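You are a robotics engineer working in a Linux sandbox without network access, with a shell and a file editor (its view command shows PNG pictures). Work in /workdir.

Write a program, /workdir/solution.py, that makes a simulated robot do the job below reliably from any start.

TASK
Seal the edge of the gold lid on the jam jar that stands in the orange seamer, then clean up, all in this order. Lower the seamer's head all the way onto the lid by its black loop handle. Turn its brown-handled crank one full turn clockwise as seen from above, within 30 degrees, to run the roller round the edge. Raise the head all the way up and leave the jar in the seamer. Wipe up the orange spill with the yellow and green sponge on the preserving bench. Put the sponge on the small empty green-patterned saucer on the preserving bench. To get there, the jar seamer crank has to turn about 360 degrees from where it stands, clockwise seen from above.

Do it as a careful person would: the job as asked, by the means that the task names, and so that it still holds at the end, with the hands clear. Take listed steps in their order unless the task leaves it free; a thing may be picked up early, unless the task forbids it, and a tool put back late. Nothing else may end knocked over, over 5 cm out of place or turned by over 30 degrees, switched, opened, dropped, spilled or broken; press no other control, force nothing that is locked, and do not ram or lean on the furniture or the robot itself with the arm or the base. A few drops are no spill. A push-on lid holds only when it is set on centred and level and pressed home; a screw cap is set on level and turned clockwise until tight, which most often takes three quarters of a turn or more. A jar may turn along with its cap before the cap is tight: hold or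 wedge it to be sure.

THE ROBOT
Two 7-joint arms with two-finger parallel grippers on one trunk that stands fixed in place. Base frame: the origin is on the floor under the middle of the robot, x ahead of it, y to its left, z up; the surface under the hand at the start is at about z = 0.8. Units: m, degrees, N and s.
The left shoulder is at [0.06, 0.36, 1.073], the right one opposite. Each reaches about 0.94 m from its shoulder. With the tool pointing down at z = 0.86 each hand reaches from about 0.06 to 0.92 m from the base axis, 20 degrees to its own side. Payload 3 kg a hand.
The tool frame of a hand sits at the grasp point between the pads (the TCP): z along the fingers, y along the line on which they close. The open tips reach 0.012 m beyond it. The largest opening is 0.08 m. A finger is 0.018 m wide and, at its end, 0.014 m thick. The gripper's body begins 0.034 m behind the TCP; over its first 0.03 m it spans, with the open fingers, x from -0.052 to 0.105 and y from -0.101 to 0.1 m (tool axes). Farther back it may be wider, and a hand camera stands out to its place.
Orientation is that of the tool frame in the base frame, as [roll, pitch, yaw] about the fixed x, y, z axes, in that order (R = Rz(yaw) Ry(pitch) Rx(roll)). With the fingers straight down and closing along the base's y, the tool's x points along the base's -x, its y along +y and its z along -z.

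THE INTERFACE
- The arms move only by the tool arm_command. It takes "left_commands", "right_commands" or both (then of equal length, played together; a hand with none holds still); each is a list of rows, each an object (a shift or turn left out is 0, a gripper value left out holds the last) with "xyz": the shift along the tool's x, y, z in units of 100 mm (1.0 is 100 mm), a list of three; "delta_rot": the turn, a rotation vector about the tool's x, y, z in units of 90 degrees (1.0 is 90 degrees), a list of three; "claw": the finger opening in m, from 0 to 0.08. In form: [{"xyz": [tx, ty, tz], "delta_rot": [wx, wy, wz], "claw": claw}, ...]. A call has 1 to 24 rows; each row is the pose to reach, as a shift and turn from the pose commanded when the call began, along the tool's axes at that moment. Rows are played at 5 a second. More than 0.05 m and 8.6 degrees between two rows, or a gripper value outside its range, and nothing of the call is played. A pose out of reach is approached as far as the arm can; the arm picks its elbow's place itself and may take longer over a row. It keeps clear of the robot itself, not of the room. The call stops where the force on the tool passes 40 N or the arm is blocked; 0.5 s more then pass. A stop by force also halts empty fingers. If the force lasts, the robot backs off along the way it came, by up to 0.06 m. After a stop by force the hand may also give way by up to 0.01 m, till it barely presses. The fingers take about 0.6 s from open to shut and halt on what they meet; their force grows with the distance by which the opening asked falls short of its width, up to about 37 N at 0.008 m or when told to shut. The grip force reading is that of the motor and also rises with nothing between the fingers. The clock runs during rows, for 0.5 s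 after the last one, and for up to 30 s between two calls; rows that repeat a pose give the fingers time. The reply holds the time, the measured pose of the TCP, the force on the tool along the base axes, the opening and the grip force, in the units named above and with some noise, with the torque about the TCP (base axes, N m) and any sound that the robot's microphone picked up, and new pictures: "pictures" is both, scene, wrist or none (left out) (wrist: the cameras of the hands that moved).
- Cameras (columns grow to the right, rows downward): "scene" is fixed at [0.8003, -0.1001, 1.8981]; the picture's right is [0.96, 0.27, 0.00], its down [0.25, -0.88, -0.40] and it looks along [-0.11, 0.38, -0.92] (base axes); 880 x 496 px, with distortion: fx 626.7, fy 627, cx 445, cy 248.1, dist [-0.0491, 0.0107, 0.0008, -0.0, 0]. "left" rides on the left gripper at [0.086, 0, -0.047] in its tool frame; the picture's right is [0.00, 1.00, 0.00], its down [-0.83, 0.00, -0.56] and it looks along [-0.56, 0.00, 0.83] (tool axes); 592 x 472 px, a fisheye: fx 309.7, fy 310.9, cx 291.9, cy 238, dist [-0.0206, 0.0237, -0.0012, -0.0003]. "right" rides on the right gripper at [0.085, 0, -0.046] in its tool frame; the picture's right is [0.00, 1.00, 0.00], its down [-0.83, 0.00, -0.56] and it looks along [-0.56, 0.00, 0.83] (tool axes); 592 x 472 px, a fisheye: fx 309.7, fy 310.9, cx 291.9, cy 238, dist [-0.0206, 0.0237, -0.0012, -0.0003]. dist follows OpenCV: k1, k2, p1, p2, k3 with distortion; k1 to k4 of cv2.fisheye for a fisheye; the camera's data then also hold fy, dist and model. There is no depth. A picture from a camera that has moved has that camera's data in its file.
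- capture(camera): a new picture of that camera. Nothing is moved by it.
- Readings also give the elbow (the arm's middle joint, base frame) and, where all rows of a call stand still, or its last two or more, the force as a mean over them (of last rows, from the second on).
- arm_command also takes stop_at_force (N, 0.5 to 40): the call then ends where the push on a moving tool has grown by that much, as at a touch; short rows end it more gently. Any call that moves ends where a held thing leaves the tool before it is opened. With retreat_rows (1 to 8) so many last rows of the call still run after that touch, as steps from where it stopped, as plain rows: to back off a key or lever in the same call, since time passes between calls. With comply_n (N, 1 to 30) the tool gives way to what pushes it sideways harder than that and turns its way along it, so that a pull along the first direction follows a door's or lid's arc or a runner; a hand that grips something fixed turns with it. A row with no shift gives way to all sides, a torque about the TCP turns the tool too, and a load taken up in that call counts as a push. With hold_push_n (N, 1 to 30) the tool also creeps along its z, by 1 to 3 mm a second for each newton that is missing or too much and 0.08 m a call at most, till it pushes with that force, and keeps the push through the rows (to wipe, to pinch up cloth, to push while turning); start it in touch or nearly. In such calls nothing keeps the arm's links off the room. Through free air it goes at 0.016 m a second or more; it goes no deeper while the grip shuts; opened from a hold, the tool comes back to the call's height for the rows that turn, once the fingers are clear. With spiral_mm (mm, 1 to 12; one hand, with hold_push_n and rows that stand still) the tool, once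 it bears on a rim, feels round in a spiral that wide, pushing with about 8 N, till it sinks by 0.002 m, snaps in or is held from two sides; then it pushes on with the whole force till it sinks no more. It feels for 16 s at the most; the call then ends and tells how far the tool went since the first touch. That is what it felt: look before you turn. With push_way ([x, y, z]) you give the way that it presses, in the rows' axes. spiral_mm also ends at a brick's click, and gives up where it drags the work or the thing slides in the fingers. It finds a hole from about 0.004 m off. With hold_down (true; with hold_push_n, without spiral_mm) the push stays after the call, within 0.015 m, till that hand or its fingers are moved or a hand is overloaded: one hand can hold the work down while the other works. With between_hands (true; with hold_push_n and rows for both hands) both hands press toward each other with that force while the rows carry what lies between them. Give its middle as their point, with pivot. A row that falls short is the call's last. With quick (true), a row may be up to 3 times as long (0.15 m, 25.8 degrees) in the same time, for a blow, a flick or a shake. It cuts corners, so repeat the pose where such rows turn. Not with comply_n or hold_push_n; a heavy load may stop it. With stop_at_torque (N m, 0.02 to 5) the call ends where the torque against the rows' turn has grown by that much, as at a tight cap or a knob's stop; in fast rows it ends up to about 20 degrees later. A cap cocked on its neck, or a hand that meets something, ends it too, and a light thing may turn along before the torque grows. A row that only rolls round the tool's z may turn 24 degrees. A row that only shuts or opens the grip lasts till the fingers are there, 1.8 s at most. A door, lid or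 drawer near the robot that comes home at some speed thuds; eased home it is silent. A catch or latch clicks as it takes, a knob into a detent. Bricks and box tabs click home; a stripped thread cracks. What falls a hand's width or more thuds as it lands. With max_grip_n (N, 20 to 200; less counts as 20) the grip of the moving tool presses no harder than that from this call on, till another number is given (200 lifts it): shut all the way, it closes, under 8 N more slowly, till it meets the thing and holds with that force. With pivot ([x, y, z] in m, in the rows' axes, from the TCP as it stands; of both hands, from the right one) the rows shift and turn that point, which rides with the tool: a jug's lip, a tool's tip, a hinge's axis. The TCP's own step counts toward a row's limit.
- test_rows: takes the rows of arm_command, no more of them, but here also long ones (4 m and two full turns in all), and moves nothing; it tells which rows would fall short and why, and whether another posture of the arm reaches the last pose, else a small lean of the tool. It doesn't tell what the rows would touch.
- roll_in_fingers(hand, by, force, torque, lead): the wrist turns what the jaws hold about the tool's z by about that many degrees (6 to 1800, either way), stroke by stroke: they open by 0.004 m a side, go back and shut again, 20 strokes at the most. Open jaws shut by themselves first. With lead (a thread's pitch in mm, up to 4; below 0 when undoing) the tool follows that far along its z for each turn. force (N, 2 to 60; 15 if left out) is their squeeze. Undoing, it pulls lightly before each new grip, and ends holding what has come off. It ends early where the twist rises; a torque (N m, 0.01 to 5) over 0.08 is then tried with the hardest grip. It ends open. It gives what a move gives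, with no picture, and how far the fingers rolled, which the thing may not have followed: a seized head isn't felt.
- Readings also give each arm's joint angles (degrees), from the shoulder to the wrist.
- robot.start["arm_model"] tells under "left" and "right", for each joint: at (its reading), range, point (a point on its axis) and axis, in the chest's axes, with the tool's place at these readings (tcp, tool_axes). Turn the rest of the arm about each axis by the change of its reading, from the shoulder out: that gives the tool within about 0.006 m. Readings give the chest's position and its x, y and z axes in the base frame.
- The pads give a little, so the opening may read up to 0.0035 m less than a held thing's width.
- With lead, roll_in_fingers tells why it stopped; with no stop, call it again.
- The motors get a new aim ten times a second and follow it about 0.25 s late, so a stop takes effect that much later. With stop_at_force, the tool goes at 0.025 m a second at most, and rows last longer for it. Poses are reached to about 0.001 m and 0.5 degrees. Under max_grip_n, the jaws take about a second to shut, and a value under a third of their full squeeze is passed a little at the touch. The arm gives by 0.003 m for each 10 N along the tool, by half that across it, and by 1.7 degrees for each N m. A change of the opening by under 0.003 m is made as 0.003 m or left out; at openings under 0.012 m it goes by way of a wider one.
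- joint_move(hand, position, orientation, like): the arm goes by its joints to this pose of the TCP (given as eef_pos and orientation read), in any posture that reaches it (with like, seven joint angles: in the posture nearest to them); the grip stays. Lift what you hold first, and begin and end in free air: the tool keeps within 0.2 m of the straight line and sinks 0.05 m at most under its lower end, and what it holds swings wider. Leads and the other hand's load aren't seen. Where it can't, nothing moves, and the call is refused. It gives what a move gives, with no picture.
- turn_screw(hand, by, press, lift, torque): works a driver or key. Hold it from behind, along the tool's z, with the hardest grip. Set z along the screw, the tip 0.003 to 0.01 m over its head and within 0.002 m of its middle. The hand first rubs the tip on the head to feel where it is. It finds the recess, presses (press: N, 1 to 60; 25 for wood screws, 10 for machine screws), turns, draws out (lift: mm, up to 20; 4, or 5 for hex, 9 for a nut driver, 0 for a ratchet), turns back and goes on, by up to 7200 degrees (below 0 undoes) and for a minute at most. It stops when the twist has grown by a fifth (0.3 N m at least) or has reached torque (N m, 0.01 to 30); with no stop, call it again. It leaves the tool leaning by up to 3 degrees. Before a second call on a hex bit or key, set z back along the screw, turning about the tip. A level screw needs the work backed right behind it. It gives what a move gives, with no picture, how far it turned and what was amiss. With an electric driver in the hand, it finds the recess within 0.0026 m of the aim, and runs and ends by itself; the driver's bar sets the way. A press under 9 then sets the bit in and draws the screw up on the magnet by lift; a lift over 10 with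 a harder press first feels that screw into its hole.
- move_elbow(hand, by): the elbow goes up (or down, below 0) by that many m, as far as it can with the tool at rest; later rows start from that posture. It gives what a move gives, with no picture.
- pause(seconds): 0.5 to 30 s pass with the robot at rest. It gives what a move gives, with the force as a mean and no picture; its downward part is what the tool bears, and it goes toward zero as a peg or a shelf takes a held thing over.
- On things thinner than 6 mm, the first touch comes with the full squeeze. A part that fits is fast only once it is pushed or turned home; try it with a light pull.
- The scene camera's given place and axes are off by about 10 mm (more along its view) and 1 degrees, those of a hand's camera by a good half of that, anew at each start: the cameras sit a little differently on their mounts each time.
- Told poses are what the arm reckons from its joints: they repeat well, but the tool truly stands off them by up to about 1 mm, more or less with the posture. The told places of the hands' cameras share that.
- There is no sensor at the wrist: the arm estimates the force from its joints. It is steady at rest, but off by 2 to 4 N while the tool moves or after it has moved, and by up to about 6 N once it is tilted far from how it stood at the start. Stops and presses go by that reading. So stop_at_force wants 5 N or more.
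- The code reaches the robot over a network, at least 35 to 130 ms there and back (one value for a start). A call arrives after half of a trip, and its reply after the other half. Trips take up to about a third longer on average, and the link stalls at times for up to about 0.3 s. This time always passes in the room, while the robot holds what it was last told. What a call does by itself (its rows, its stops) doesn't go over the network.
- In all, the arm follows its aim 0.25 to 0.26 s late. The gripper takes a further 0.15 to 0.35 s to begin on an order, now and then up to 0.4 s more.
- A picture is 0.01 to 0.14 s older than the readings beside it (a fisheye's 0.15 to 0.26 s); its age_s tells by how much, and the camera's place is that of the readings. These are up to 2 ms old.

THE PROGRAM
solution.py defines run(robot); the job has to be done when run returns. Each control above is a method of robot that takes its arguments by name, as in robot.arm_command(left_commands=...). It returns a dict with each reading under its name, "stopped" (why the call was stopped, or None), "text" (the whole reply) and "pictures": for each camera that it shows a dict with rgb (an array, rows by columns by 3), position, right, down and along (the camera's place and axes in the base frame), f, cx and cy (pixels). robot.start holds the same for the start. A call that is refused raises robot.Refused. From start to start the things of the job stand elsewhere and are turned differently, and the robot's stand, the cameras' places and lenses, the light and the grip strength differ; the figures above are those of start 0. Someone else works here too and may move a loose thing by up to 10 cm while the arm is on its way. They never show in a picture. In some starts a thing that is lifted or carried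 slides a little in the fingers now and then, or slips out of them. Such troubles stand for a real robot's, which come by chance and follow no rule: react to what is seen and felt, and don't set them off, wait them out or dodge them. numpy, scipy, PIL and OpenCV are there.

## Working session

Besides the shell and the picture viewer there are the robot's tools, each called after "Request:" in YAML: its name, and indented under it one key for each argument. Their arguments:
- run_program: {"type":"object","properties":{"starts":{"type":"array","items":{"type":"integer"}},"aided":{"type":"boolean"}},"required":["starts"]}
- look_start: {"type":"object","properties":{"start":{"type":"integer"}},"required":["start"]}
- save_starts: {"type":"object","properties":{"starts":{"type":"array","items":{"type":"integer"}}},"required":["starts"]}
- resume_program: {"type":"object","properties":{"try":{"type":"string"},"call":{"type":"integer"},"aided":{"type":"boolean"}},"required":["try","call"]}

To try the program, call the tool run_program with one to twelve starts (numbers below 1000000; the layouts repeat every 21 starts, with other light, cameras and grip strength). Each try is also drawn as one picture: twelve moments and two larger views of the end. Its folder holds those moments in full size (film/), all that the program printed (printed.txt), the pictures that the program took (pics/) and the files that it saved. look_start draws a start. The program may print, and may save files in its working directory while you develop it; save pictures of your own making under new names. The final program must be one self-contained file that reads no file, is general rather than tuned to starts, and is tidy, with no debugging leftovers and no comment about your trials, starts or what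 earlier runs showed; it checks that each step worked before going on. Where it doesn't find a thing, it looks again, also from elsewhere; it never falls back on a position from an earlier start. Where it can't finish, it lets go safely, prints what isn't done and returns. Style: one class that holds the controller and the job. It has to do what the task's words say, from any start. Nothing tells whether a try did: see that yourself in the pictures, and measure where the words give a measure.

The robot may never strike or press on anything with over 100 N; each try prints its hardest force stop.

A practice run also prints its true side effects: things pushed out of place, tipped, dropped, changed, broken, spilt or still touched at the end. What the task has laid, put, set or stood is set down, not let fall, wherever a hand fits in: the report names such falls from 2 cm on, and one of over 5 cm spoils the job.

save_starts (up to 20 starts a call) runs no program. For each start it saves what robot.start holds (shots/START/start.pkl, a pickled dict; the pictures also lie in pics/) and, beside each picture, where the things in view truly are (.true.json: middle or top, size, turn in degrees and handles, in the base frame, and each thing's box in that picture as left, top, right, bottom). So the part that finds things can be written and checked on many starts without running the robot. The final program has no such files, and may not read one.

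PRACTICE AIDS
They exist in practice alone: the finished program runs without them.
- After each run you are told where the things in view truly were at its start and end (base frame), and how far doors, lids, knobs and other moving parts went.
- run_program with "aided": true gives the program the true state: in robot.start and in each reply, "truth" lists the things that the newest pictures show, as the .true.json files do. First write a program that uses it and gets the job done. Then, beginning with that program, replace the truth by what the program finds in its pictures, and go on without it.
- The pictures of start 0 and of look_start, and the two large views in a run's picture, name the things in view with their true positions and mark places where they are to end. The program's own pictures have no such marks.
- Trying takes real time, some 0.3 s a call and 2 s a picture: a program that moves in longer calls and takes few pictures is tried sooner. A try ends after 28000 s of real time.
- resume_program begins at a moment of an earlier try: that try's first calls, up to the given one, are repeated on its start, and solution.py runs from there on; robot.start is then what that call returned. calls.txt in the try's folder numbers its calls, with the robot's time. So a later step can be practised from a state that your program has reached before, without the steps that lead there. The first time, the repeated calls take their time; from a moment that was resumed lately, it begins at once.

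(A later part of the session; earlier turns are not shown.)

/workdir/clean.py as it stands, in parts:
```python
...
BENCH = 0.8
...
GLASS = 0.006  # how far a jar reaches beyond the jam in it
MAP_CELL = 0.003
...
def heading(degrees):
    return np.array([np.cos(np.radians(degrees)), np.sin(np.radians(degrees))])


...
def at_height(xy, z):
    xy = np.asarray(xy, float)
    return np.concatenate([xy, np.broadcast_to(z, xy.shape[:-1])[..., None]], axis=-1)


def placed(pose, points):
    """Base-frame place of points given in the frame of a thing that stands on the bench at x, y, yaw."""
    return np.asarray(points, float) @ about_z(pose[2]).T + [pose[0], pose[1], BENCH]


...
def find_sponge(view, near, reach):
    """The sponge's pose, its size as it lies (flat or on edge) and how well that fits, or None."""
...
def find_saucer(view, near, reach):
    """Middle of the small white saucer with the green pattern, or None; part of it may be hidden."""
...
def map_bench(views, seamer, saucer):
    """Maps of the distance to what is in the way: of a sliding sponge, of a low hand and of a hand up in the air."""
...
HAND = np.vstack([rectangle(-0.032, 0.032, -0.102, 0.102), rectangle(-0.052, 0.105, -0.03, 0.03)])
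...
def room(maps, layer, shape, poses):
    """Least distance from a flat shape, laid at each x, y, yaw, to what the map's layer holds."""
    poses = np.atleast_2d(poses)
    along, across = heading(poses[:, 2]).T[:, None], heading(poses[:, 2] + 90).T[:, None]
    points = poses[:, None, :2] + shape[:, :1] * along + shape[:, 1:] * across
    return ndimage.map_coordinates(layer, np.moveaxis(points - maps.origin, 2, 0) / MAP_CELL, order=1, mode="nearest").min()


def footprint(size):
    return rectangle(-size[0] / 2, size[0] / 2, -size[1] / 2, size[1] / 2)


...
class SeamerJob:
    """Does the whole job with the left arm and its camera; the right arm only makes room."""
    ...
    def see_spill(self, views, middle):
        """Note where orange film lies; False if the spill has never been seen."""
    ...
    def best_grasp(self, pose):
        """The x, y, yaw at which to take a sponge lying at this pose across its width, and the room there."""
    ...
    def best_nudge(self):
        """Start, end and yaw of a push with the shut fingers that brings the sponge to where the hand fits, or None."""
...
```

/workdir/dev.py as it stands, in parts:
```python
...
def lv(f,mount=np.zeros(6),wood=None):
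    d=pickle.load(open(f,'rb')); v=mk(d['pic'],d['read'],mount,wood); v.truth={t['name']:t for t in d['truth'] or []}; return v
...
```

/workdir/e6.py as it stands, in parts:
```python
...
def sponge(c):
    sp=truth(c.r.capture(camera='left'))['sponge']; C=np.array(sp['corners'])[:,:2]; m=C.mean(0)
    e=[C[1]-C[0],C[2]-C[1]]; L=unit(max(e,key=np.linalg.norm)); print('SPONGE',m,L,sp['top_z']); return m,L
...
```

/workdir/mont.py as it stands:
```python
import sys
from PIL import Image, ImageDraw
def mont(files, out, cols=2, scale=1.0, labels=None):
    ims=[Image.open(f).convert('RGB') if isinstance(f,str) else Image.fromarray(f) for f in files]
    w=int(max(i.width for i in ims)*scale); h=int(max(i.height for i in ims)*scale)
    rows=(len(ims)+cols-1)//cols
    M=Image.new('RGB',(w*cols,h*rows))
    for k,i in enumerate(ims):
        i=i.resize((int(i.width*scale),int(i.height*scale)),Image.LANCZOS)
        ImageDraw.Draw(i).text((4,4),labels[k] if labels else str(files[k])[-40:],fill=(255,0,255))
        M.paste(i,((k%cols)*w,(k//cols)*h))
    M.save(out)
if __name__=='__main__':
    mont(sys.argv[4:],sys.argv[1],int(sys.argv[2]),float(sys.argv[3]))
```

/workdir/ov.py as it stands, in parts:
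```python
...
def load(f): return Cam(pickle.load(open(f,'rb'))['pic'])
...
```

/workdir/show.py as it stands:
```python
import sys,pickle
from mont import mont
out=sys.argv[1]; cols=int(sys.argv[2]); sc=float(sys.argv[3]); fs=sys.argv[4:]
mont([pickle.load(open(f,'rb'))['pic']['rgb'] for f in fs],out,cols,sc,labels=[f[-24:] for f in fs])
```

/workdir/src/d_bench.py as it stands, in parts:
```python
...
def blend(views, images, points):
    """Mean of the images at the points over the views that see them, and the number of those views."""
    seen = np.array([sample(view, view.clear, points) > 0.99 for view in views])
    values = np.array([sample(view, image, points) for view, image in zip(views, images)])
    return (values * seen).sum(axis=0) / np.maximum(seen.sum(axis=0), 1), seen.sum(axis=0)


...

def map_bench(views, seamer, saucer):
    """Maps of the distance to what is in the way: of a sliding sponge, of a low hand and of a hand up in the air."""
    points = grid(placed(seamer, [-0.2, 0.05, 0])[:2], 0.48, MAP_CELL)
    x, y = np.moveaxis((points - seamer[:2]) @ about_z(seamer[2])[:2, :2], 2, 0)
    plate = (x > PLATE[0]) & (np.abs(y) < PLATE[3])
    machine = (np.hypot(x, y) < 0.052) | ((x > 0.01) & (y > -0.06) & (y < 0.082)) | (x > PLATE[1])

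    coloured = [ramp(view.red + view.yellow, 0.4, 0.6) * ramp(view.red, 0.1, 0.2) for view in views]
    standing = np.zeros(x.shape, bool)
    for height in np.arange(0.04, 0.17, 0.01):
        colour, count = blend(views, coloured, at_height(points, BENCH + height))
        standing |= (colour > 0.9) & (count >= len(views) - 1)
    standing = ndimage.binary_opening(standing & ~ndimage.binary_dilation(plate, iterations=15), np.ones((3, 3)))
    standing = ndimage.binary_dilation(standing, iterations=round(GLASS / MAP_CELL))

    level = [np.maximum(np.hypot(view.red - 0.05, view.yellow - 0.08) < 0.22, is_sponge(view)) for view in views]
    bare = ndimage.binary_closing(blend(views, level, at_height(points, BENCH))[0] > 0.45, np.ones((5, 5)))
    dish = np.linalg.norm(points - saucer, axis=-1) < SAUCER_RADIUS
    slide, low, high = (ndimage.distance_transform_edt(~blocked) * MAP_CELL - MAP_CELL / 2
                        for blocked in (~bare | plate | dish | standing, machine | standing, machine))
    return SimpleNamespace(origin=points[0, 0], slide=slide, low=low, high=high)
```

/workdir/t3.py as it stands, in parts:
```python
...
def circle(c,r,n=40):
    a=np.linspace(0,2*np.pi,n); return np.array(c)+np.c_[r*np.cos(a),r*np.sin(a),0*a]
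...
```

Request:
run_program:
  starts: [13,18,20,5]
  aided: true

```text
start 13: the program ran to its end; ended at 288 s after 148 calls; force stops 0; side effects: spare sponge was laid on the spill, not wiped over it; picture: runs/014_start13/film.png
truly, at the start (base frame, m): jar seamer head middle [0.89, 0.247, 1.027], slid to 0.04 (shut 0.0, open 0.106); jar seamer crank middle [0.797, 0.233, 1.099], turned to 0.0 degrees (shut 0.0, open 360.0); sponge middle [0.606, 0.288, 0.816]; saucer middle [0.571, 0.024, 0.809], turned -175.0 degrees; fruit dryer dial middle [0.671, -0.4, 1.078], turned to 0.0 degrees (shut 0.0, open 180.0)
truly, at the end (base frame, m): jar seamer head middle [0.89, 0.247, 1.067], slid to 0.0 (shut 0.0, open 0.106); jar seamer crank middle [0.797, 0.23, 1.139], turned to 357.6 degrees (shut 0.0, open 360.0); sponge middle [0.606, 0.288, 0.816]; saucer middle [0.571, 0.024, 0.809], turned -175.0 degrees; fruit dryer dial middle [0.671, -0.4, 1.078], turned to 0.0 degrees (shut 0.0, open 180.0); open apricot jam jar middle [0.58, 0.39, 0.853], turned -90.0 degrees
truly, parts that move: jar seamer head slides from 0 (shut) to 106 (open) mm: 40 at the start, -0 to 104.2 on the way, 0 at the end; jar seamer crank turns from 0 (shut) to 360 (open) degrees: 0 at the start, -0.7 to 357.6 on the way, 357.6 at the end; fruit dryer dial turns from 0 (shut) to 180 (open) degrees: 0 at the start, 0 to 0 on the way, 0 at the end; tomato press crank turns from 0 (shut) to 360 (open) degrees: -0 at the start, -0 to -0 on the way, -0 at the end
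ead_up<slide_head<raise_head t 255.9 p [0.8855, 0.3098, 1.0784] F [-6.0, -4.5, -20.6] w 0.02 q [22, 38, -28, 82, 100, 40, -191] [-0.0, 357.6] 
130 grip<slide_head<raise_head t 258.1 p [0.8849, 0.3095, 1.0788] F [-1.7, -1.1, 2.3] w 0.0447 q [22, 38, -28, 82, 100, 40, -191] [0.0, 357.6] 
131 move<slide_head<raise_head t 259.8 p [0.8407, 0.3412, 1.1037] F [-1.4, -2.5, 1.4] w 0.0447 q [22, 28, -29, 94, 98, 42, -194] [0.0, 357.6] 
132 move<face_loop<slide_head<raise_head t 261.0 p [0.8119, 0.3624, 1.1194] F [0.6, -1.5, 0.6] w 0.0447 q [22, 22, -30, 100, 96, 42, -196] [0.0, 357.6] 
134 PIC w11 look<face_loop<slide_head<raise_head
   = fit_head ((0.27700000000000014), (0.503852))
135 move<slide_head<raise_head t 264.1 p [0.6716, 0.3892, 1.1492] F [-0.6, -1.6, 1.0] w 0.0447 q [30, -7, -27, 132, 51, 5, -157] [0.0, 357.6] 
136 move<face_bench t 267.1 p [0.5807, 0.3987, 1.1193] F [1.0, -1.2, 1.4] w 0.0798 q [6, -6, -10, 118, -1, 68, -93] [0.0, 357.6] 
137 face_bench t 268.2 p [0.5809, 0.3986, 1.1203] F [-0.8, -1.3, 2.2] w 0.0798 q [-2, -6, -2, 118, 0, 68, -94] [0.0, 357.6] 
138 move<sweep<survey t 269.4 p [0.5913, 0.3586, 1.1206] F [0.2, -0.3, 0.4] w 0.0798 q [0, -5, 0, 117, 0, 68, -90] [0.0, 357.6] 
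140 PIC w12 look<survey
   = find_sponge namespace(pose=([0.607 , 0.2864, 7.7481]), size=([0.09 , 0.06 , 0.032]), fit=(0.9582633725113936))
   = find_saucer ([0.571 , 0.0244])
141 move<sweep<survey t 273.9 p [0.6013, 0.198, 1.0705] F [-0.8, -0.7, 1.0] w 0.0798 q [8, 3, 9, 115, -1, 62, -28] [0.0, 357.6] 
143 PIC w13 look<survey
   = find_sponge namespace(pose=([0.6073, 0.2866, 8.0167]), size=([0.09 , 0.06 , 0.032]), fit=(0.9306077694235589))
   = find_saucer ([0.5717, 0.0233])
144 move<sweep<survey t 278.7 p [0.5407, 0.2784, 1.16] F [0.0, -0.8, 0.3] w 0.0798 q [2, -13, 7, 120, 2, 73, 18] [0.0, 357.6] 
146 PIC w14 look<survey
   = find_sponge namespace(pose=([0.6077, 0.2869, 8.0062]), size=([0.09 , 0.06 , 0.032]), fit=(0.942167974426039))
   = find_saucer ([0.5717, 0.0235])
   = find_spill [(31.4, [0.652, 0.168]), (1.2, [0.874, 0.15]), (1.0, [0.773, 0.221])]
   = find_spill [(31.4, [0.652, 0.167])]
   = best_nudge None
147 grip<let_go t 283.1 p [0.5408, 0.2783, 1.1598] F [-0.1, -0.9, 0.3] w 0.0798 q [2, -13, 7, 120, 2, 73, 18] [0.0, 357.6] 
148 feel<let_go t 287.7 p [0.5405, 0.2784, 1.2601] F [-1.1, -0.7, -2.4] w 0.0798 q [2, -13, 6, 105, 2, 88, 18] [0.0, 357.6] 
Stopped: the hand does not fit round the sponge. Not done: wipe up the spill and put the sponge on the saucer.

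start 18: the program ran to its end; ended at 279 s after 147 calls; force stops 0; side effects: spare sponge was laid on the spill, not wiped over it; picture: runs/014_start18/film.png
truly, at the start (base frame, m): jar seamer head middle [0.94, 0.297, 1.027], slid to 0.04 (shut 0.0, open 0.106); jar seamer crank middle [0.847, 0.283, 1.099], turned to 0.0 degrees (shut 0.0, open 360.0); sponge middle [0.742, 0.393, 0.816]; saucer middle [0.576, 0.112, 0.809], turned -90.0 degrees
truly, at the end (base frame, m): jar seamer head middle [0.94, 0.297, 1.067], slid to 0.0 (shut 0.0, open 0.106); jar seamer crank middle [0.847, 0.28, 1.139], turned to 357.7 degrees (shut 0.0, open 360.0); sponge middle [0.742, 0.393, 0.816]; saucer middle [0.576, 0.112, 0.809], turned -90.0 degrees; fruit dryer dial middle [0.721, -0.35, 1.078], turned to 0.0 degrees (shut 0.0, open 180.0); open apricot jam jar middle [0.63, 0.44, 0.853], turned -90.0 degrees
truly, parts that move: jar seamer head slides from 0 (shut) to 106 (open) mm: 40 at the start, -0 to 104.2 on the way, 0 at the end; jar seamer crank turns from 0 (shut) to 360 (open) degrees: 0 at the start, -0.6 to 357.7 on the way, 357.7 at the end; fruit dryer dial turns from 0 (shut) to 180 (open) degrees: 0 at the start, 0 to 0 on the way, 0 at the end; tomato press crank turns from 0 (shut) to 360 (open) degrees: -0 at the start, -0 to -0 on the way, -0 at the end
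 66, 71, -14, 17, -141] [-0.0, 357.7] 
129 grip<slide_head<raise_head t 247.0 p [0.9348, 0.3602, 1.0797] F [-0.8, -0.9, 2.1] w 0.0449 q [-41, 68, 66, 71, -14, 18, -141] [0.0, 357.7] 
130 move<slide_head<raise_head t 248.6 p [0.8902, 0.392, 1.1043] F [0.8, -0.8, 1.4] w 0.0449 q [-52, 62, 70, 85, -14, 15, -140] [0.0, 357.7] 
131 move<face_loop<slide_head<raise_head t 249.8 p [0.8612, 0.4132, 1.1199] F [2.3, -0.7, 1.8] w 0.0449 q [-60, 60, 74, 92, -13, 15, -140] [0.0, 357.7] 
133 PIC w11 look<face_loop<slide_head<raise_head
   = fit_head ((0.27700000000000014), (0.44950196))
134 move<slide_head<raise_head t 252.9 p [0.7203, 0.4399, 1.1492] F [0.7, -0.2, 2.2] w 0.0449 q [-88, 20, 83, 125, -9, 3, -116] [0.0, 357.7] 
135 move<face_bench t 255.9 p [0.6304, 0.4501, 1.1184] F [0.9, 0.8, 0.0] w 0.0799 q [-117, -13, 103, 107, 14, 71, -108] [0.0, 357.7] 
136 face_bench t 259.8 p [0.6293, 0.4493, 1.1196] F [-0.7, 0.4, 0.6] w 0.0799 q [-16, 3, 8, 107, -1, 70, -98] [0.0, 357.7] 
137 move<sweep<survey t 261.0 p [0.6399, 0.4094, 1.1196] F [0.1, 0.4, -0.5] w 0.0799 q [-14, 4, 9, 106, -1, 70, -94] [0.0, 357.7] 
139 PIC w12 look<survey
   = find_sponge namespace(pose=([ 0.7424, 0.3923, 76.0911]), size=([0.09 , 0.06 , 0.032]), fit=(0.9675945159950146))
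   = find_saucer ([0.5759, 0.112 ])
140 move<sweep<survey t 265.7 p [0.6498, 0.2489, 1.0695] F [-1.0, 1.0, 0.6] w 0.0799 q [-3, 9, 14, 107, -2, 64, -33] [0.0, 357.7] 
142 PIC w13 look<survey
   = find_sponge namespace(pose=([ 0.7422, 0.3925, 76.3588]), size=([0.09 , 0.06 , 0.032]), fit=(0.9551187551187551))
   = find_saucer ([0.5757, 0.1112])
143 move<sweep<survey t 270.6 p [0.5899, 0.3295, 1.16] F [0.1, -1.0, -0.5] w 0.0799 q [-6, -6, 9, 112, 1, 74, 12] [0.0, 357.7] 
145 PIC w14 look<survey
   = find_sponge namespace(pose=([ 0.7424, 0.3922, 76.1438]), size=([0.09 , 0.06 , 0.032]), fit=(0.9551681195516812))
   = find_saucer ([0.5751, 0.1113])
   = find_spill [(31.2, [0.701, 0.218]), (4.1, [0.915, 0.202]), (1.7, [0.963, 0.202]), (1.2, [0.856, 0.229])]
   = find_spill [(31.4, [0.701, 0.217]), (1.3, [0.821, 0.268]), (0.8, [0.821, 0.222]), (0.7, [0.847, 0.202])]
   = best_nudge None
146 grip<let_go t 274.8 p [0.59, 0.3294, 1.1599] F [0.2, -0.9, -0.4] w 0.0799 q [-6, -6, 9, 112, 1, 74, 13] [0.0, 357.7] 
147 feel<let_go t 279.4 p [0.5893, 0.3291, 1.2604] F [-0.1, 0.2, -0.9] w 0.0799 q [-6, -5, 9, 96, 1, 89, 13] [0.0, 357.7] 
Stopped: the hand does not fit round the sponge. Not done: wipe up the spill and put the sponge on the saucer.

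start 20: the program ran to its end; ended at 262 s after 151 calls; force stops 0; side effects: spare sponge was laid on the spill, not wiped over it; picture: runs/014_start20/film.png
truly, at the start (base frame, m): jar seamer head middle [0.89, 0.247, 1.027], slid to 0.04 (shut 0.0, open 0.106); jar seamer crank middle [0.797, 0.233, 1.099], turned to 0.0 degrees (shut 0.0, open 360.0); sponge middle [0.716, 0.368, 0.816]; saucer middle [0.637, 0.029, 0.809], turned -177.0 degrees; fruit dryer dial middle [0.671, -0.4, 1.078], turned to 0.0 degrees (shut 0.0, open 180.0); fruit dryer door middle [0.674, -0.306, 0.925], turned to 0.0 degrees (shut 0.0, open 115.0)
truly, at the end (base frame, m): jar seamer head middle [0.89, 0.247, 1.067], slid to 0.0 (shut 0.0, open 0.106); jar seamer crank middle [0.797, 0.23, 1.139], turned to 357.8 degrees (shut 0.0, open 360.0); sponge middle [0.716, 0.368, 0.816]; saucer middle [0.637, 0.029, 0.809], turned -177.0 degrees; fruit dryer dial middle [0.671, -0.4, 1.078], turned to 0.0 degrees (shut 0.0, open 180.0); open apricot jam jar middle [0.58, 0.39, 0.853], turned -90.0 degrees
truly, parts that move: jar seamer head slides from 0 (shut) to 106 (open) mm: 40 at the start, -0 to 104.2 on the way, 0 at the end; jar seamer crank turns from 0 (shut) to 360 (open) degrees: 0 at the start, 0 to 357.8 on the way, 357.8 at the end; fruit dryer dial turns from 0 (shut) to 180 (open) degrees: 0 at the start, 0 to 0 on the way, 0 at the end; fruit dryer door turns from 0 (shut) to 115 (open) degrees: 0 at the start, 0 to 0 on the way, 0 at the end; tomato press crank turns from 0 (shut) to 360 (open) degrees: -0 at the start, -0 to -0 on the way, -0 at the end
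, 1.0782] F [-1.8, 2.7, -20.9] w 0.0196 q [23, 38, -30, 83, 101, 41, -192] [-0.0, 357.8] 
133 grip<slide_head<raise_head t 232.3 p [0.8842, 0.3103, 1.0822] F [0.6, 2.9, 5.0] w 0.0446 q [23, 38, -30, 83, 101, 41, -191] [0.0, 357.8] 
134 move<slide_head<raise_head t 233.9 p [0.8393, 0.3397, 1.1078] F [0.7, 2.3, 4.0] w 0.0446 q [24, 28, -32, 94, 98, 42, -194] [0.0, 357.8] 
135 move<face_loop<slide_head<raise_head t 235.0 p [0.809, 0.3627, 1.1201] F [-0.7, 2.8, 4.0] w 0.0446 q [24, 22, -32, 100, 96, 43, -196] [0.0, 357.8] 
137 PIC w11 look<face_loop<slide_head<raise_head
   = fit_head ((0.27700000000000014), (0.4539671))
138 move<slide_head<raise_head t 237.9 p [0.6687, 0.3903, 1.1499] F [0.3, 3.7, 3.5] w 0.0446 q [32, -7, -29, 132, 52, 5, -159] [0.0, 357.8] 
139 move<face_bench t 240.8 p [0.5788, 0.4002, 1.12] F [0.6, 2.4, 1.2] w 0.0796 q [6, -7, -10, 119, -1, 67, -94] [0.0, 357.8] 
140 face_bench t 241.9 p [0.5781, 0.4, 1.1201] F [0.7, 2.6, 0.9] w 0.0796 q [-3, -7, -2, 119, 0, 67, -94] [0.0, 357.8] 
141 move<sweep<survey t 243.0 p [0.5883, 0.36, 1.1203] F [-0.1, 1.4, 0.4] w 0.0796 q [-1, -5, 1, 117, 0, 68, -90] [0.0, 357.8] 
143 PIC w12 look<survey
   = find_sponge namespace(pose=([ 0.7159, 0.3679, 84.7722]), size=([0.09 , 0.06 , 0.032]), fit=(0.9658439841339798))
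   = find_saucer ([0.6357, 0.0302])
144 move<sweep<survey t 247.8 p [0.5992, 0.2004, 1.0699] F [0.1, 2.0, -1.4] w 0.0796 q [7, 3, 10, 116, 0, 62, -28] [0.0, 357.8] 
146 PIC w13 look<survey
   = find_sponge namespace(pose=([ 0.7156, 0.3684, 84.8075]), size=([0.09 , 0.06 , 0.032]), fit=(0.9704811194172897))
   = find_saucer ([0.6356, 0.03 ])
147 move<sweep<survey t 252.7 p [0.5388, 0.2799, 1.1597] F [0.1, 1.7, -0.5] w 0.0796 q [1, -14, 8, 121, 2, 73, 18] [0.0, 357.8] 
149 PIC w14 look<survey
   = find_sponge namespace(pose=([ 0.7175, 0.3673, 84.6918]), size=([0.09 , 0.06 , 0.032]), fit=(0.9359886201991465))
   = find_saucer ([0.6355, 0.029 ])
   = find_spill [(30.9, [0.65, 0.169]), (1.3, [0.771, 0.221]), (1.2, [0.876, 0.153]), (0.8, [0.905, 0.153])]
   = find_spill [(30.8, [0.65, 0.169]), (1.6, [0.77, 0.179]), (1.4, [0.77, 0.222])]
   = best_nudge None
150 grip<let_go t 257.6 p [0.5389, 0.2797, 1.1596] F [0.1, 1.7, -0.6] w 0.0796 q [1, -14, 8, 121, 2, 73, 18] [0.0, 357.8] 
151 feel<let_go t 262.1 p [0.5385, 0.28, 1.26] F [-1.7, 2.1, -0.3] w 0.0796 q [1, -13, 7, 105, 2, 88, 18] [0.0, 357.8] 
Stopped: the hand does not fit round the sponge. Not done: wipe up the spill and put the sponge on the saucer.

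start 5: the program ran to its end; ended at 344 s after 172 calls; force stops 0; side effects: none; picture: runs/014_start5/film.png
truly, at the start (base frame, m): jar seamer head middle [0.89, 0.297, 1.027], slid to 0.04 (shut 0.0, open 0.106); jar seamer crank middle [0.797, 0.283, 1.099], turned to 0.0 degrees (shut 0.0, open 360.0); sponge middle [0.5, 0.323, 0.816]; saucer middle [0.6, 0.06, 0.809], turned 0.0 degrees; fruit dryer dial middle [0.671, -0.35, 1.078], turned to 0.0 degrees (shut 0.0, open 180.0)
truly, at the end (base frame, m): jar seamer head middle [0.89, 0.297, 1.067], slid to 0.0 (shut 0.0, open 0.106); jar seamer crank middle [0.797, 0.28, 1.139], turned to 357.8 degrees (shut 0.0, open 360.0); sponge middle [0.67, 0.232, 0.816]; saucer middle [0.6, 0.06, 0.809], turned 0.0 degrees; canning lid middle [0.86, 0.29, 0.93], turned 0.0 degrees; open apricot jam jar middle [0.86, 0.29, 0.873], turned 0.0 degrees; open apricot jam jar middle [0.58, 0.44, 0.853], turned -90.0 degrees; canning lid middle [0.8, 0.03, 0.803], turned 0.0 degrees; open apricot jam jar middle [0.9, 0.02, 0.853], turned 0.0 degrees; fruit dryer dial middle [0.671, -0.35, 1.078], turned to 0.0 degrees (shut 0.0, open 180.0); canning lid middle [0.55, -0.08, 0.803], turned -90.0 degrees; tomato press crank middle [0.86, 0.584, 0.963], turned to -0.0 degrees (shut 0.0, open 360.0)
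truly, parts that move: jar seamer head slides from 0 (shut) to 106 (open) mm: 40 at the start, 0 to 104.2 on the way, 0 at the end; jar seamer crank turns from 0 (shut) to 360 (open) degrees: 0 at the start, -0.3 to 357.8 on the way, 357.8 at the end; fruit dryer dial turns from 0 (shut) to 180 (open) degrees: 0 at the start, 0 to 0 on the way, 0 at the end; tomato press crank turns from 0 (shut) to 360 (open) degrees: -0 at the start, -0 to -0 on the way, -0 at the end
9, 0.857] F [0.3, 0.7, -1.4] w 0.0241 q [-9, 7, 14, 149, -3, 25, 98] [0.0, 357.8] 
   = plan_wipe ((106.6535865314145), [([0.6745, 0.219 ]), ([0.5934, 0.1948]), ([0.6745, 0.219 ]), ([0.67 , 0.234]), ([0.5889, 0.2097]), ([0.67 , 0.234])])
158 move<sweep<glide<wipe t 310.1 p [0.5403, 0.2592, 0.8572] F [-0.7, 1.1, -1.2] w 0.0241 q [-3, 13, 14, 139, -6, 28, 107] [0.0, 357.8] 
159 move<sweep<glide<wipe t 313.9 p [0.5409, 0.2592, 0.8576] F [0.2, 0.8, -0.9] w 0.0241 q [-17, 14, 27, 139, -13, 29, 30] [0.0, 357.8] 
160 move<sweep<glide<wipe t 317.8 p [0.5409, 0.2595, 0.8577] F [-0.9, 0.2, -1.7] w 0.0241 q [-31, 17, 41, 138, -22, 31, -46] [0.0, 357.8] 
161 move<sweep<glide<wipe t 319.6 p [0.6742, 0.2194, 0.8577] F [-0.9, 0.9, -1.0] w 0.0241 q [-18, 36, 34, 108, -28, 44, -42] [0.0, 357.8] 
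162 feel<wipe t 322.1 p [0.675, 0.2189, 0.8223] F [-0.4, 1.3, 0.3] w 0.0242 q [-16, 40, 31, 107, -30, 41, -41] [0.0, 357.8] ['stopped in row 5 (left hand): the force on the tool changed by as much as was asked; the commanded pose now li']
163 wipe t 324.5 p [0.595, 0.195, 0.8195] F [4.6, 2.2, 6.4] w 0.0244 q [-17, 31, 32, 124, -31, 33, -35] [0.0, 357.8] 
164 wipe t 326.9 p [0.6723, 0.2177, 0.8191] F [-4.1, -0.7, 4.5] w 0.0244 q [-16, 40, 30, 108, -30, 40, -42] [0.0, 357.8] 
165 wipe t 328.0 p [0.6704, 0.2306, 0.8189] F [0.8, -4.3, 6.3] w 0.0244 q [-17, 39, 30, 109, -30, 39, -43] [0.0, 357.8] 
166 wipe t 330.4 p [0.5901, 0.2104, 0.8185] F [2.5, 2.5, 7.6] w 0.0244 q [-18, 30, 32, 126, -30, 32, -37] [0.0, 357.8] 
167 wipe t 332.8 p [0.6687, 0.2332, 0.8188] F [-4.8, -0.1, 5.0] w 0.0244 q [-17, 38, 30, 110, -29, 39, -43] [0.0, 357.8] 
168 move<sweep<wipe t 334.1 p [0.6699, 0.2346, 0.8549] F [-0.6, 1.0, -1.2] w 0.0241 q [-18, 34, 32, 110, -26, 42, -45] [0.0, 357.8] 
169 move<sweep<wipe t 335.1 p [0.6695, 0.2332, 0.8569] F [-0.6, 0.0, -1.0] w 0.0241 q [-18, 34, 32, 110, -26, 43, -45] [0.0, 357.8] 
170 feel<let_go t 337.7 p [0.6703, 0.2334, 0.8222] F [0.9, 0.6, 0.5] w 0.0242 q [-16, 38, 29, 110, -28, 40, -43] [0.0, 357.8] ['stopped in row 5 (left hand): the force on the tool changed by as much as was asked; the commanded pose now li']
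171 grip<let_go t 339.5 p [0.6695, 0.2338, 0.8214] F [0.6, 0.3, -0.9] w 0.069 q [-17, 38, 29, 109, -28, 40, -44] [0.0, 357.8] 
172 feel<let_go t 344.2 p [0.6699, 0.2338, 0.9208] F [-0.1, 0.5, -2.0] w 0.069 q [-20, 28, 35, 110, -20, 49, -49] [0.0, 357.8] 
Stopped: there is no free way for the hand. Not done: wipe up the spill and put the sponge on the saucer.
```

```bash
cd /workdir && cat dev.py && cat > tmap.py <<'EOF'
import sys,pickle
exec(open('dev.py').read())
def job_from(d,ks):
    ws=[pickle.load(open(f'{d}/w{k:02d}.pkl','rb')) for k in ks]
    j=SeamerJob.__new__(SeamerJob)
    j.mount,j.wood,j.seamer=ws[0]['mount'],ws[0]['wood'],ws[0]['seamer']; j.crank=358.; j.soiled=None
    views=[lv(f'{d}/w{k:02d}.pkl',j.mount,j.wood) for k in ks]
    middle=placed(j.seamer,[-0.2,0.05,0])[:2]
    j.sponge=max(filter(None,[find_sponge(v,middle,.45) for v in views]),key=lambda s:s.fit)
    j.saucer=np.median([c for c in [find_saucer(v,middle,.45) for v in views] if c is not None],axis=0)
    j.maps=map_bench(views,j.seamer,j.saucer)
    j.see_spill(views,middle)
    return j,views
def mapimg(j,extra=()):
    m=j.maps
    im=np.full(m.low.shape+(3,),235,np.uint8)
    im[m.slide<=0]=(190,190,190); im[m.low<=0]=(60,120,240); im[m.high<=0]=(0,0,160)
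    S=2
    im=cv2.resize(im,None,fx=S,fy=S,interpolation=cv2.INTER_NEAREST)
    def px(p): return np.round(((np.atleast_2d(p)-m.origin)/MAP_CELL+.5)*S).astype(np.int32)[:,::-1]
    def shape(sh,pose,col):
        pts=placed(pose,at_height(sh,0.))[:,:2]
        for q in px(pts): cv2.circle(im,tuple(int(v) for v in q),1,col,-1)
    shape(footprint(j.sponge.size),j.sponge.pose,(0,160,0))
    for sh,pose,col in extra: shape(sh,pose,col)
    return im[::-1,::-1].copy()
if __name__=='__main__':
    ims=[]
    for d in sys.argv[1:]:
        j,views=job_from(d,[12,13,14])
        g,gap=j.best_grasp(j.sponge.pose); print(d,g,gap,room(j.maps,j.maps.slide,footprint(j.sponge.size),j.sponge.pose))
        ims.append(mapimg(j,[(HAND,g,(200,0,200))]))
    cv2.imwrite('v/a.png',np.vstack([np.hstack(ims[:2]),np.hstack(ims[2:4])]))
EOF
python tmap.py runs/014_start{13,18,20,5}
```

```text
import pickle,json,glob,time
for f in sorted(glob.glob('/workdir/src/[a-e]_*.py')): exec(open(f).read())
from PIL import Image
from mont import mont
np.set_printoptions(precision=4,suppress=True,linewidth=200)
def rpy(o): return Rotation.from_euler('xyz',o,degrees=True).as_matrix()
def mk(pic,rd,mount=np.zeros(6),wood=None):
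    v=make_view(pic,np.array(rd['left_eef_pos']),rpy(rd['left_orientation']),rd['left_width'],mount,wood); v.rgb=pic['rgb']; v.rd=rd; return v
def lv(f,mount=np.zeros(6),wood=None):
    d=pickle.load(open(f,'rb')); v=mk(d['pic'],d['read'],mount,wood); v.truth={t['name']:t for t in d['truth'] or []}; return v
def ls(s):
    d=pickle.load(open(f'/workdir/shots/{s}/start.pkl','rb')); v=mk(d['pictures']['left'],d); T={}
    for c in ['scene','left','right']:
        for t in json.load(open(f'/workdir/shots/{s}/pics/000_{c}.true.json'))['things']: T[t['name']]=t
    v.truth=T; return v
def g8(x,lo=0,hi=1): return np.repeat((np.clip((x-lo)/(hi-lo),0,1)*255).astype(np.uint8)[...,None],3,2)
runs/014_start13 [  0.607    0.2864 187.7481] -0.0015000000000000002 0.028049718026610358
runs/014_start18 [ 0.7424  0.3923 76.0911] -0.0015000000000000002 -0.0015
runs/014_start20 [ 0.7156  0.3684 84.8075] -0.0015 0.016559712909857097
runs/014_start5 [  0.5026   0.3208 270.5531] 0.03192109574045101 0.003403481086733535
```

View /workdir/v/a.png

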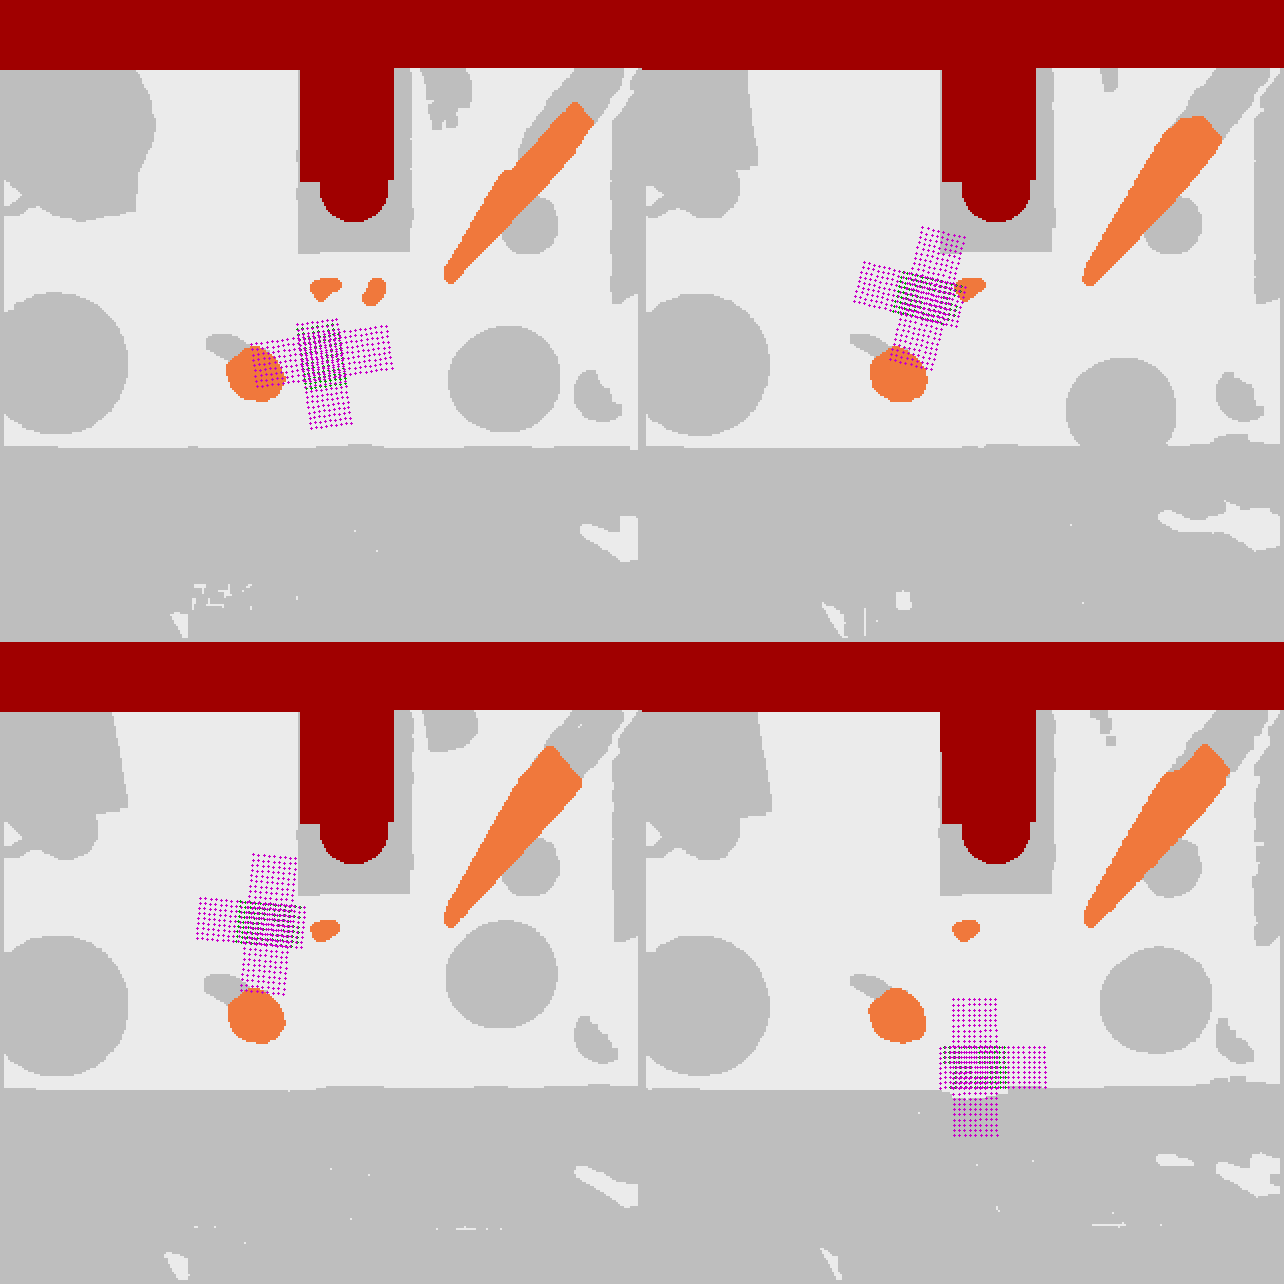

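```bash
cd /workdir && python - <<'EOF'
p='src/d_bench.py'
s=open(p).read()
s=s.replace("""    standing = np.zeros(x.shape, bool)
    for height in np.arange(0.04, 0.17, 0.01):
        colour, count = blend(views, coloured, at_height(points, BENCH + height))
        standing |= (colour > 0.9) & (count >= len(views) - 1)
""","""    standing = np.ones(x.shape, bool)
    for height in np.arange(0.02, 0.071, 0.01):
        colour, count = blend(views, coloured, at_height(points, BENCH + height))
        standing &= (colour > 0.85) & (count >= 2)
""")
open(p,'w').write(s)
EOF
python tmap.py runs/014_start{13,18,20,5}; python show.py v/b.png 3 0.72 runs/014_start13/w1[234].pkl runs/014_start18/w1[234].pkl
```

```text
runs/014_start13 [  0.607    0.2864 187.7481] -0.0015000000000000002 0.03760546609914807
runs/014_start18 [ 0.7424  0.3923 76.0911] -0.0015000000000000002 0.040774372957895204
runs/014_start20 [ 0.7156  0.3684 84.8075] -0.0015 0.017796547398453204
runs/014_start5 [  0.5026   0.3208 270.5531] 0.042290063492168475 0.003403481086733535
```

View /workdir/v/a.png

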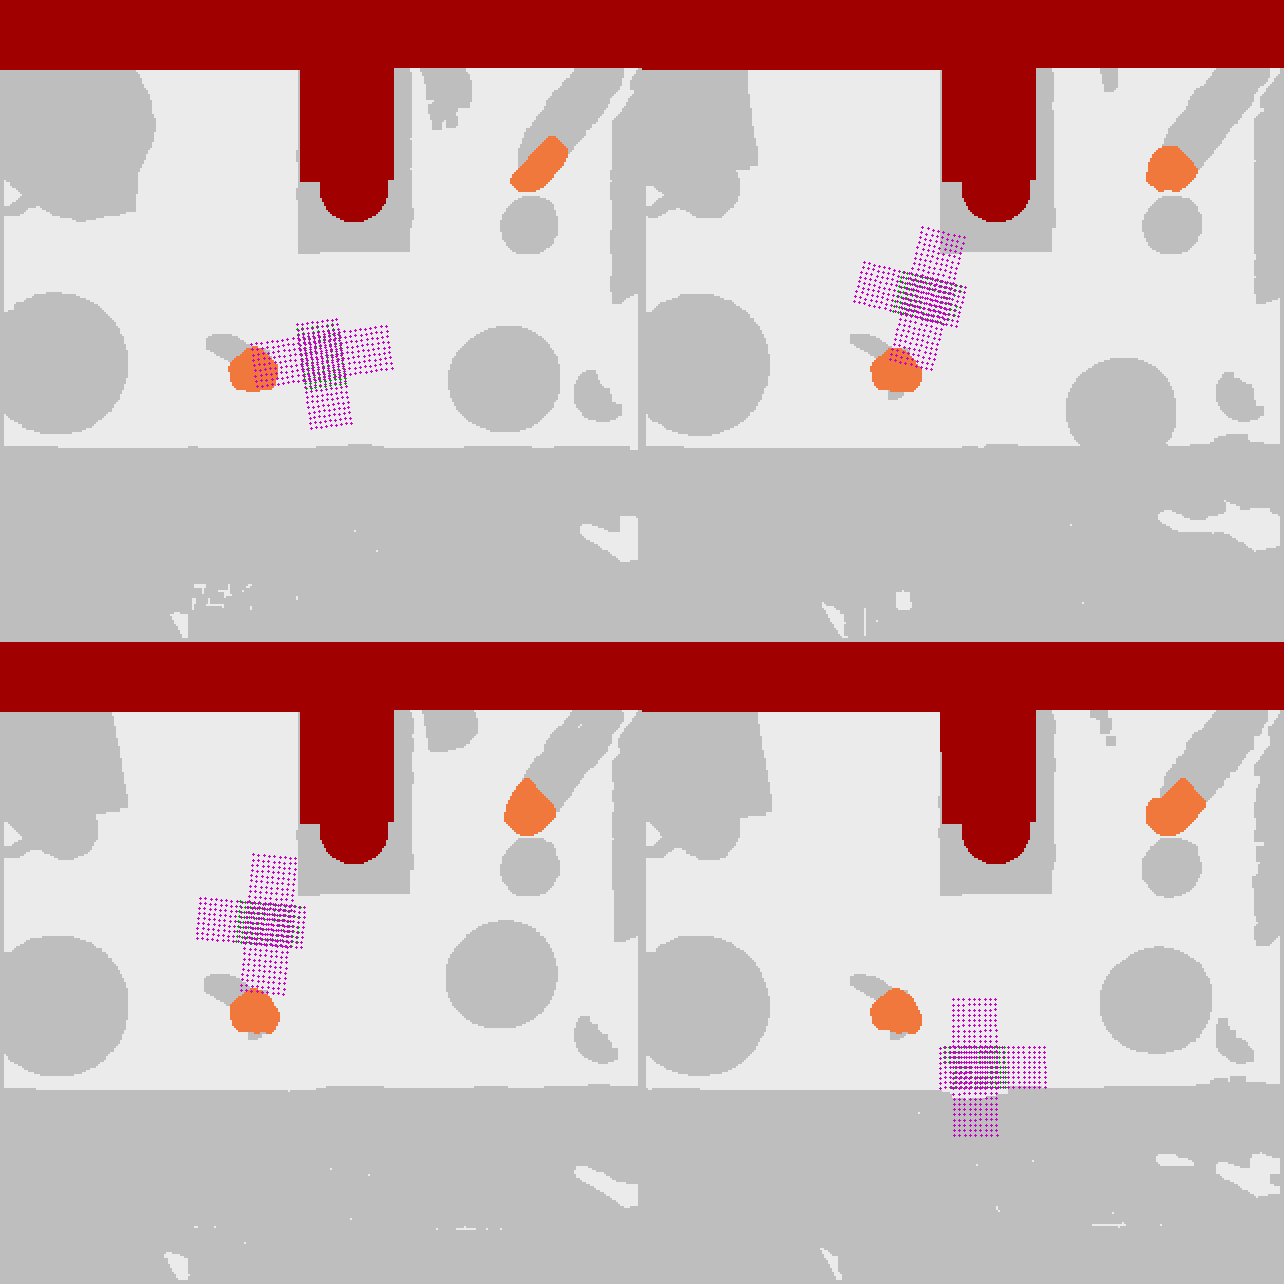

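View /workdir/v/b.png

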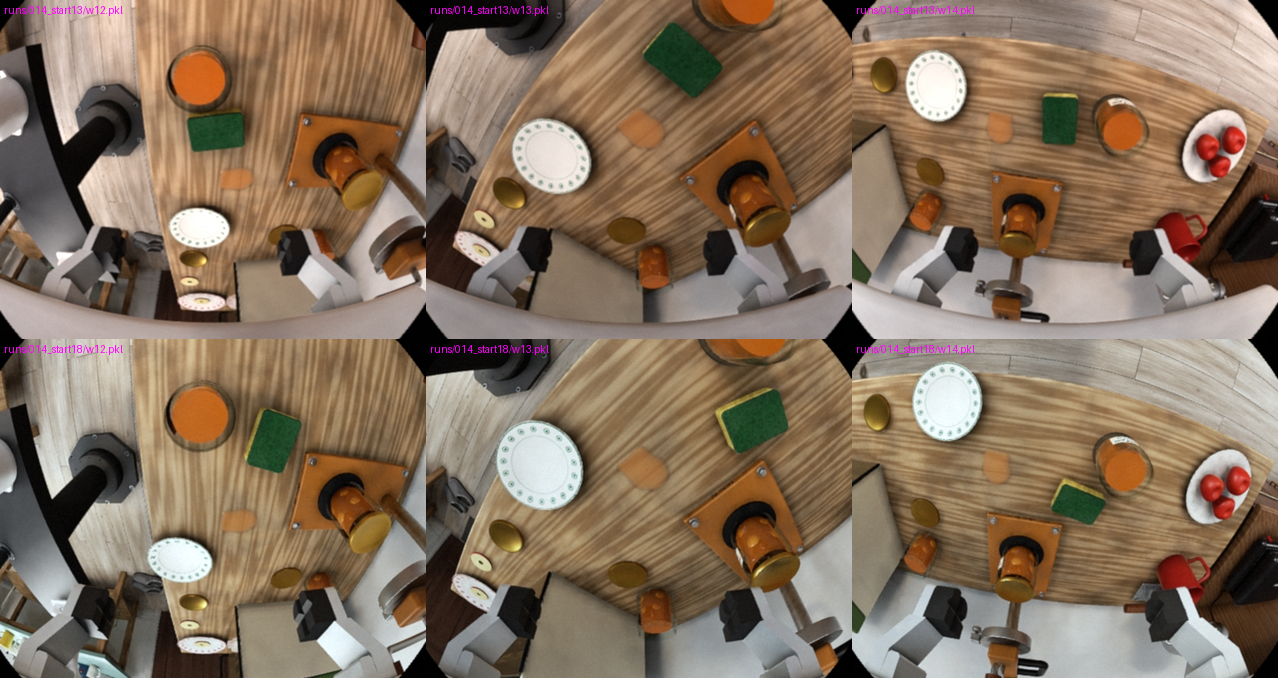

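```bash
cd /workdir && python - <<'EOF'
p='src/d_bench.py'
s=open(p).read()
old=s[s.index("    standing = np.ones(x.shape, bool)"):s.index("    level = [")]
new='''    layers = []
    for height in np.arange(0.02, 0.101, 0.01):
        colour, count = blend(views, coloured, at_height(points, BENCH + height))
        layers.append((colour > 0.85) & (count >= 2))
    rooted = ndimage.binary_opening(np.all(layers[:4], axis=0), np.ones((5, 5)))
    rooted &= ~ndimage.binary_dilation(plate, iterations=10)
    jam = np.any(layers, axis=0) & (distance_from(rooted) < 0.01)
    standing = distance_from(jam) < GLASS

'''
s=s.replace(old,new)
s=s.replace("""    slide, low, high = (ndimage.distance_transform_edt(~blocked) * MAP_CELL - MAP_CELL / 2
                        for blocked in (~bare | plate | dish | standing, machine | standing, machine))
    return SimpleNamespace(origin=points[0, 0], slide=slide, low=low, high=high)
""","""    return SimpleNamespace(origin=points[0, 0], slide=distance_from(~bare | plate | dish | standing),
                           low=distance_from(machine | standing), high=distance_from(machine))
""")
s=s.replace('''def map_bench(''','''def distance_from(blocked):
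    if not blocked.any():
        return np.ones(blocked.shape)
    return (ndimage.distance_transform_edt(~blocked) - 0.5) * MAP_CELL


def map_bench(''')
open(p,'w').write(s)
p='tmap.py'
s=open(p).read()
s=s.replace("""        ims.append(mapimg(j,[(HAND,g,(200,0,200))]))""","""        t=time.time(); n=j.best_nudge(); print('  nudge',n,time.time()-t)
        ex=[(0.044*heading(np.arange(0,360,10.)).T,np.r_[placed(j.seamer,[-.28,.15,0])[:2],0],(0,0,0))]
        if n: ex+=[(HAND,np.r_[n[0],n[2]],(255,100,0)),(HAND,np.r_[n[1],n[2]],(200,0,200))]
        else: ex+=[(HAND,g,(200,0,200))]
        ims.append(mapimg(j,ex))""")
open(p,'w').write(s)
EOF
python tmap.py runs/014_start{13,18,20,5}
```

```text
runs/014_start13 [  0.607    0.2864 187.7481] -0.0015000000000000002 0.029888307483556233
  nudge (array([0.6823, 0.2967]), array([0.5912, 0.2843]), np.float64(277.74807330558804)) 0.1076498031616211
runs/014_start18 [ 0.7424  0.3923 76.0911] -0.0015000000000000002 0.040774372957895204
  nudge (array([0.7241, 0.3185]), array([0.7486, 0.4175]), np.float64(-13.908882009821198)) 0.10061049461364746
runs/014_start20 [ 0.7156  0.3684 84.8075] -0.0015 0.017796547398453204
  nudge (array([0.7225, 0.4441]), array([0.7178, 0.3923]), np.float64(-5.192492163479528)) 0.10372090339660645
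runs/014_start5 [  0.5026   0.3208 270.5531] 0.03162980048064262 0.003403481086733535
  nudge (array([0.4416, 0.3202]), array([0.4836, 0.3206]), np.float64(270.5530879241424)) 0.04590010643005371
```

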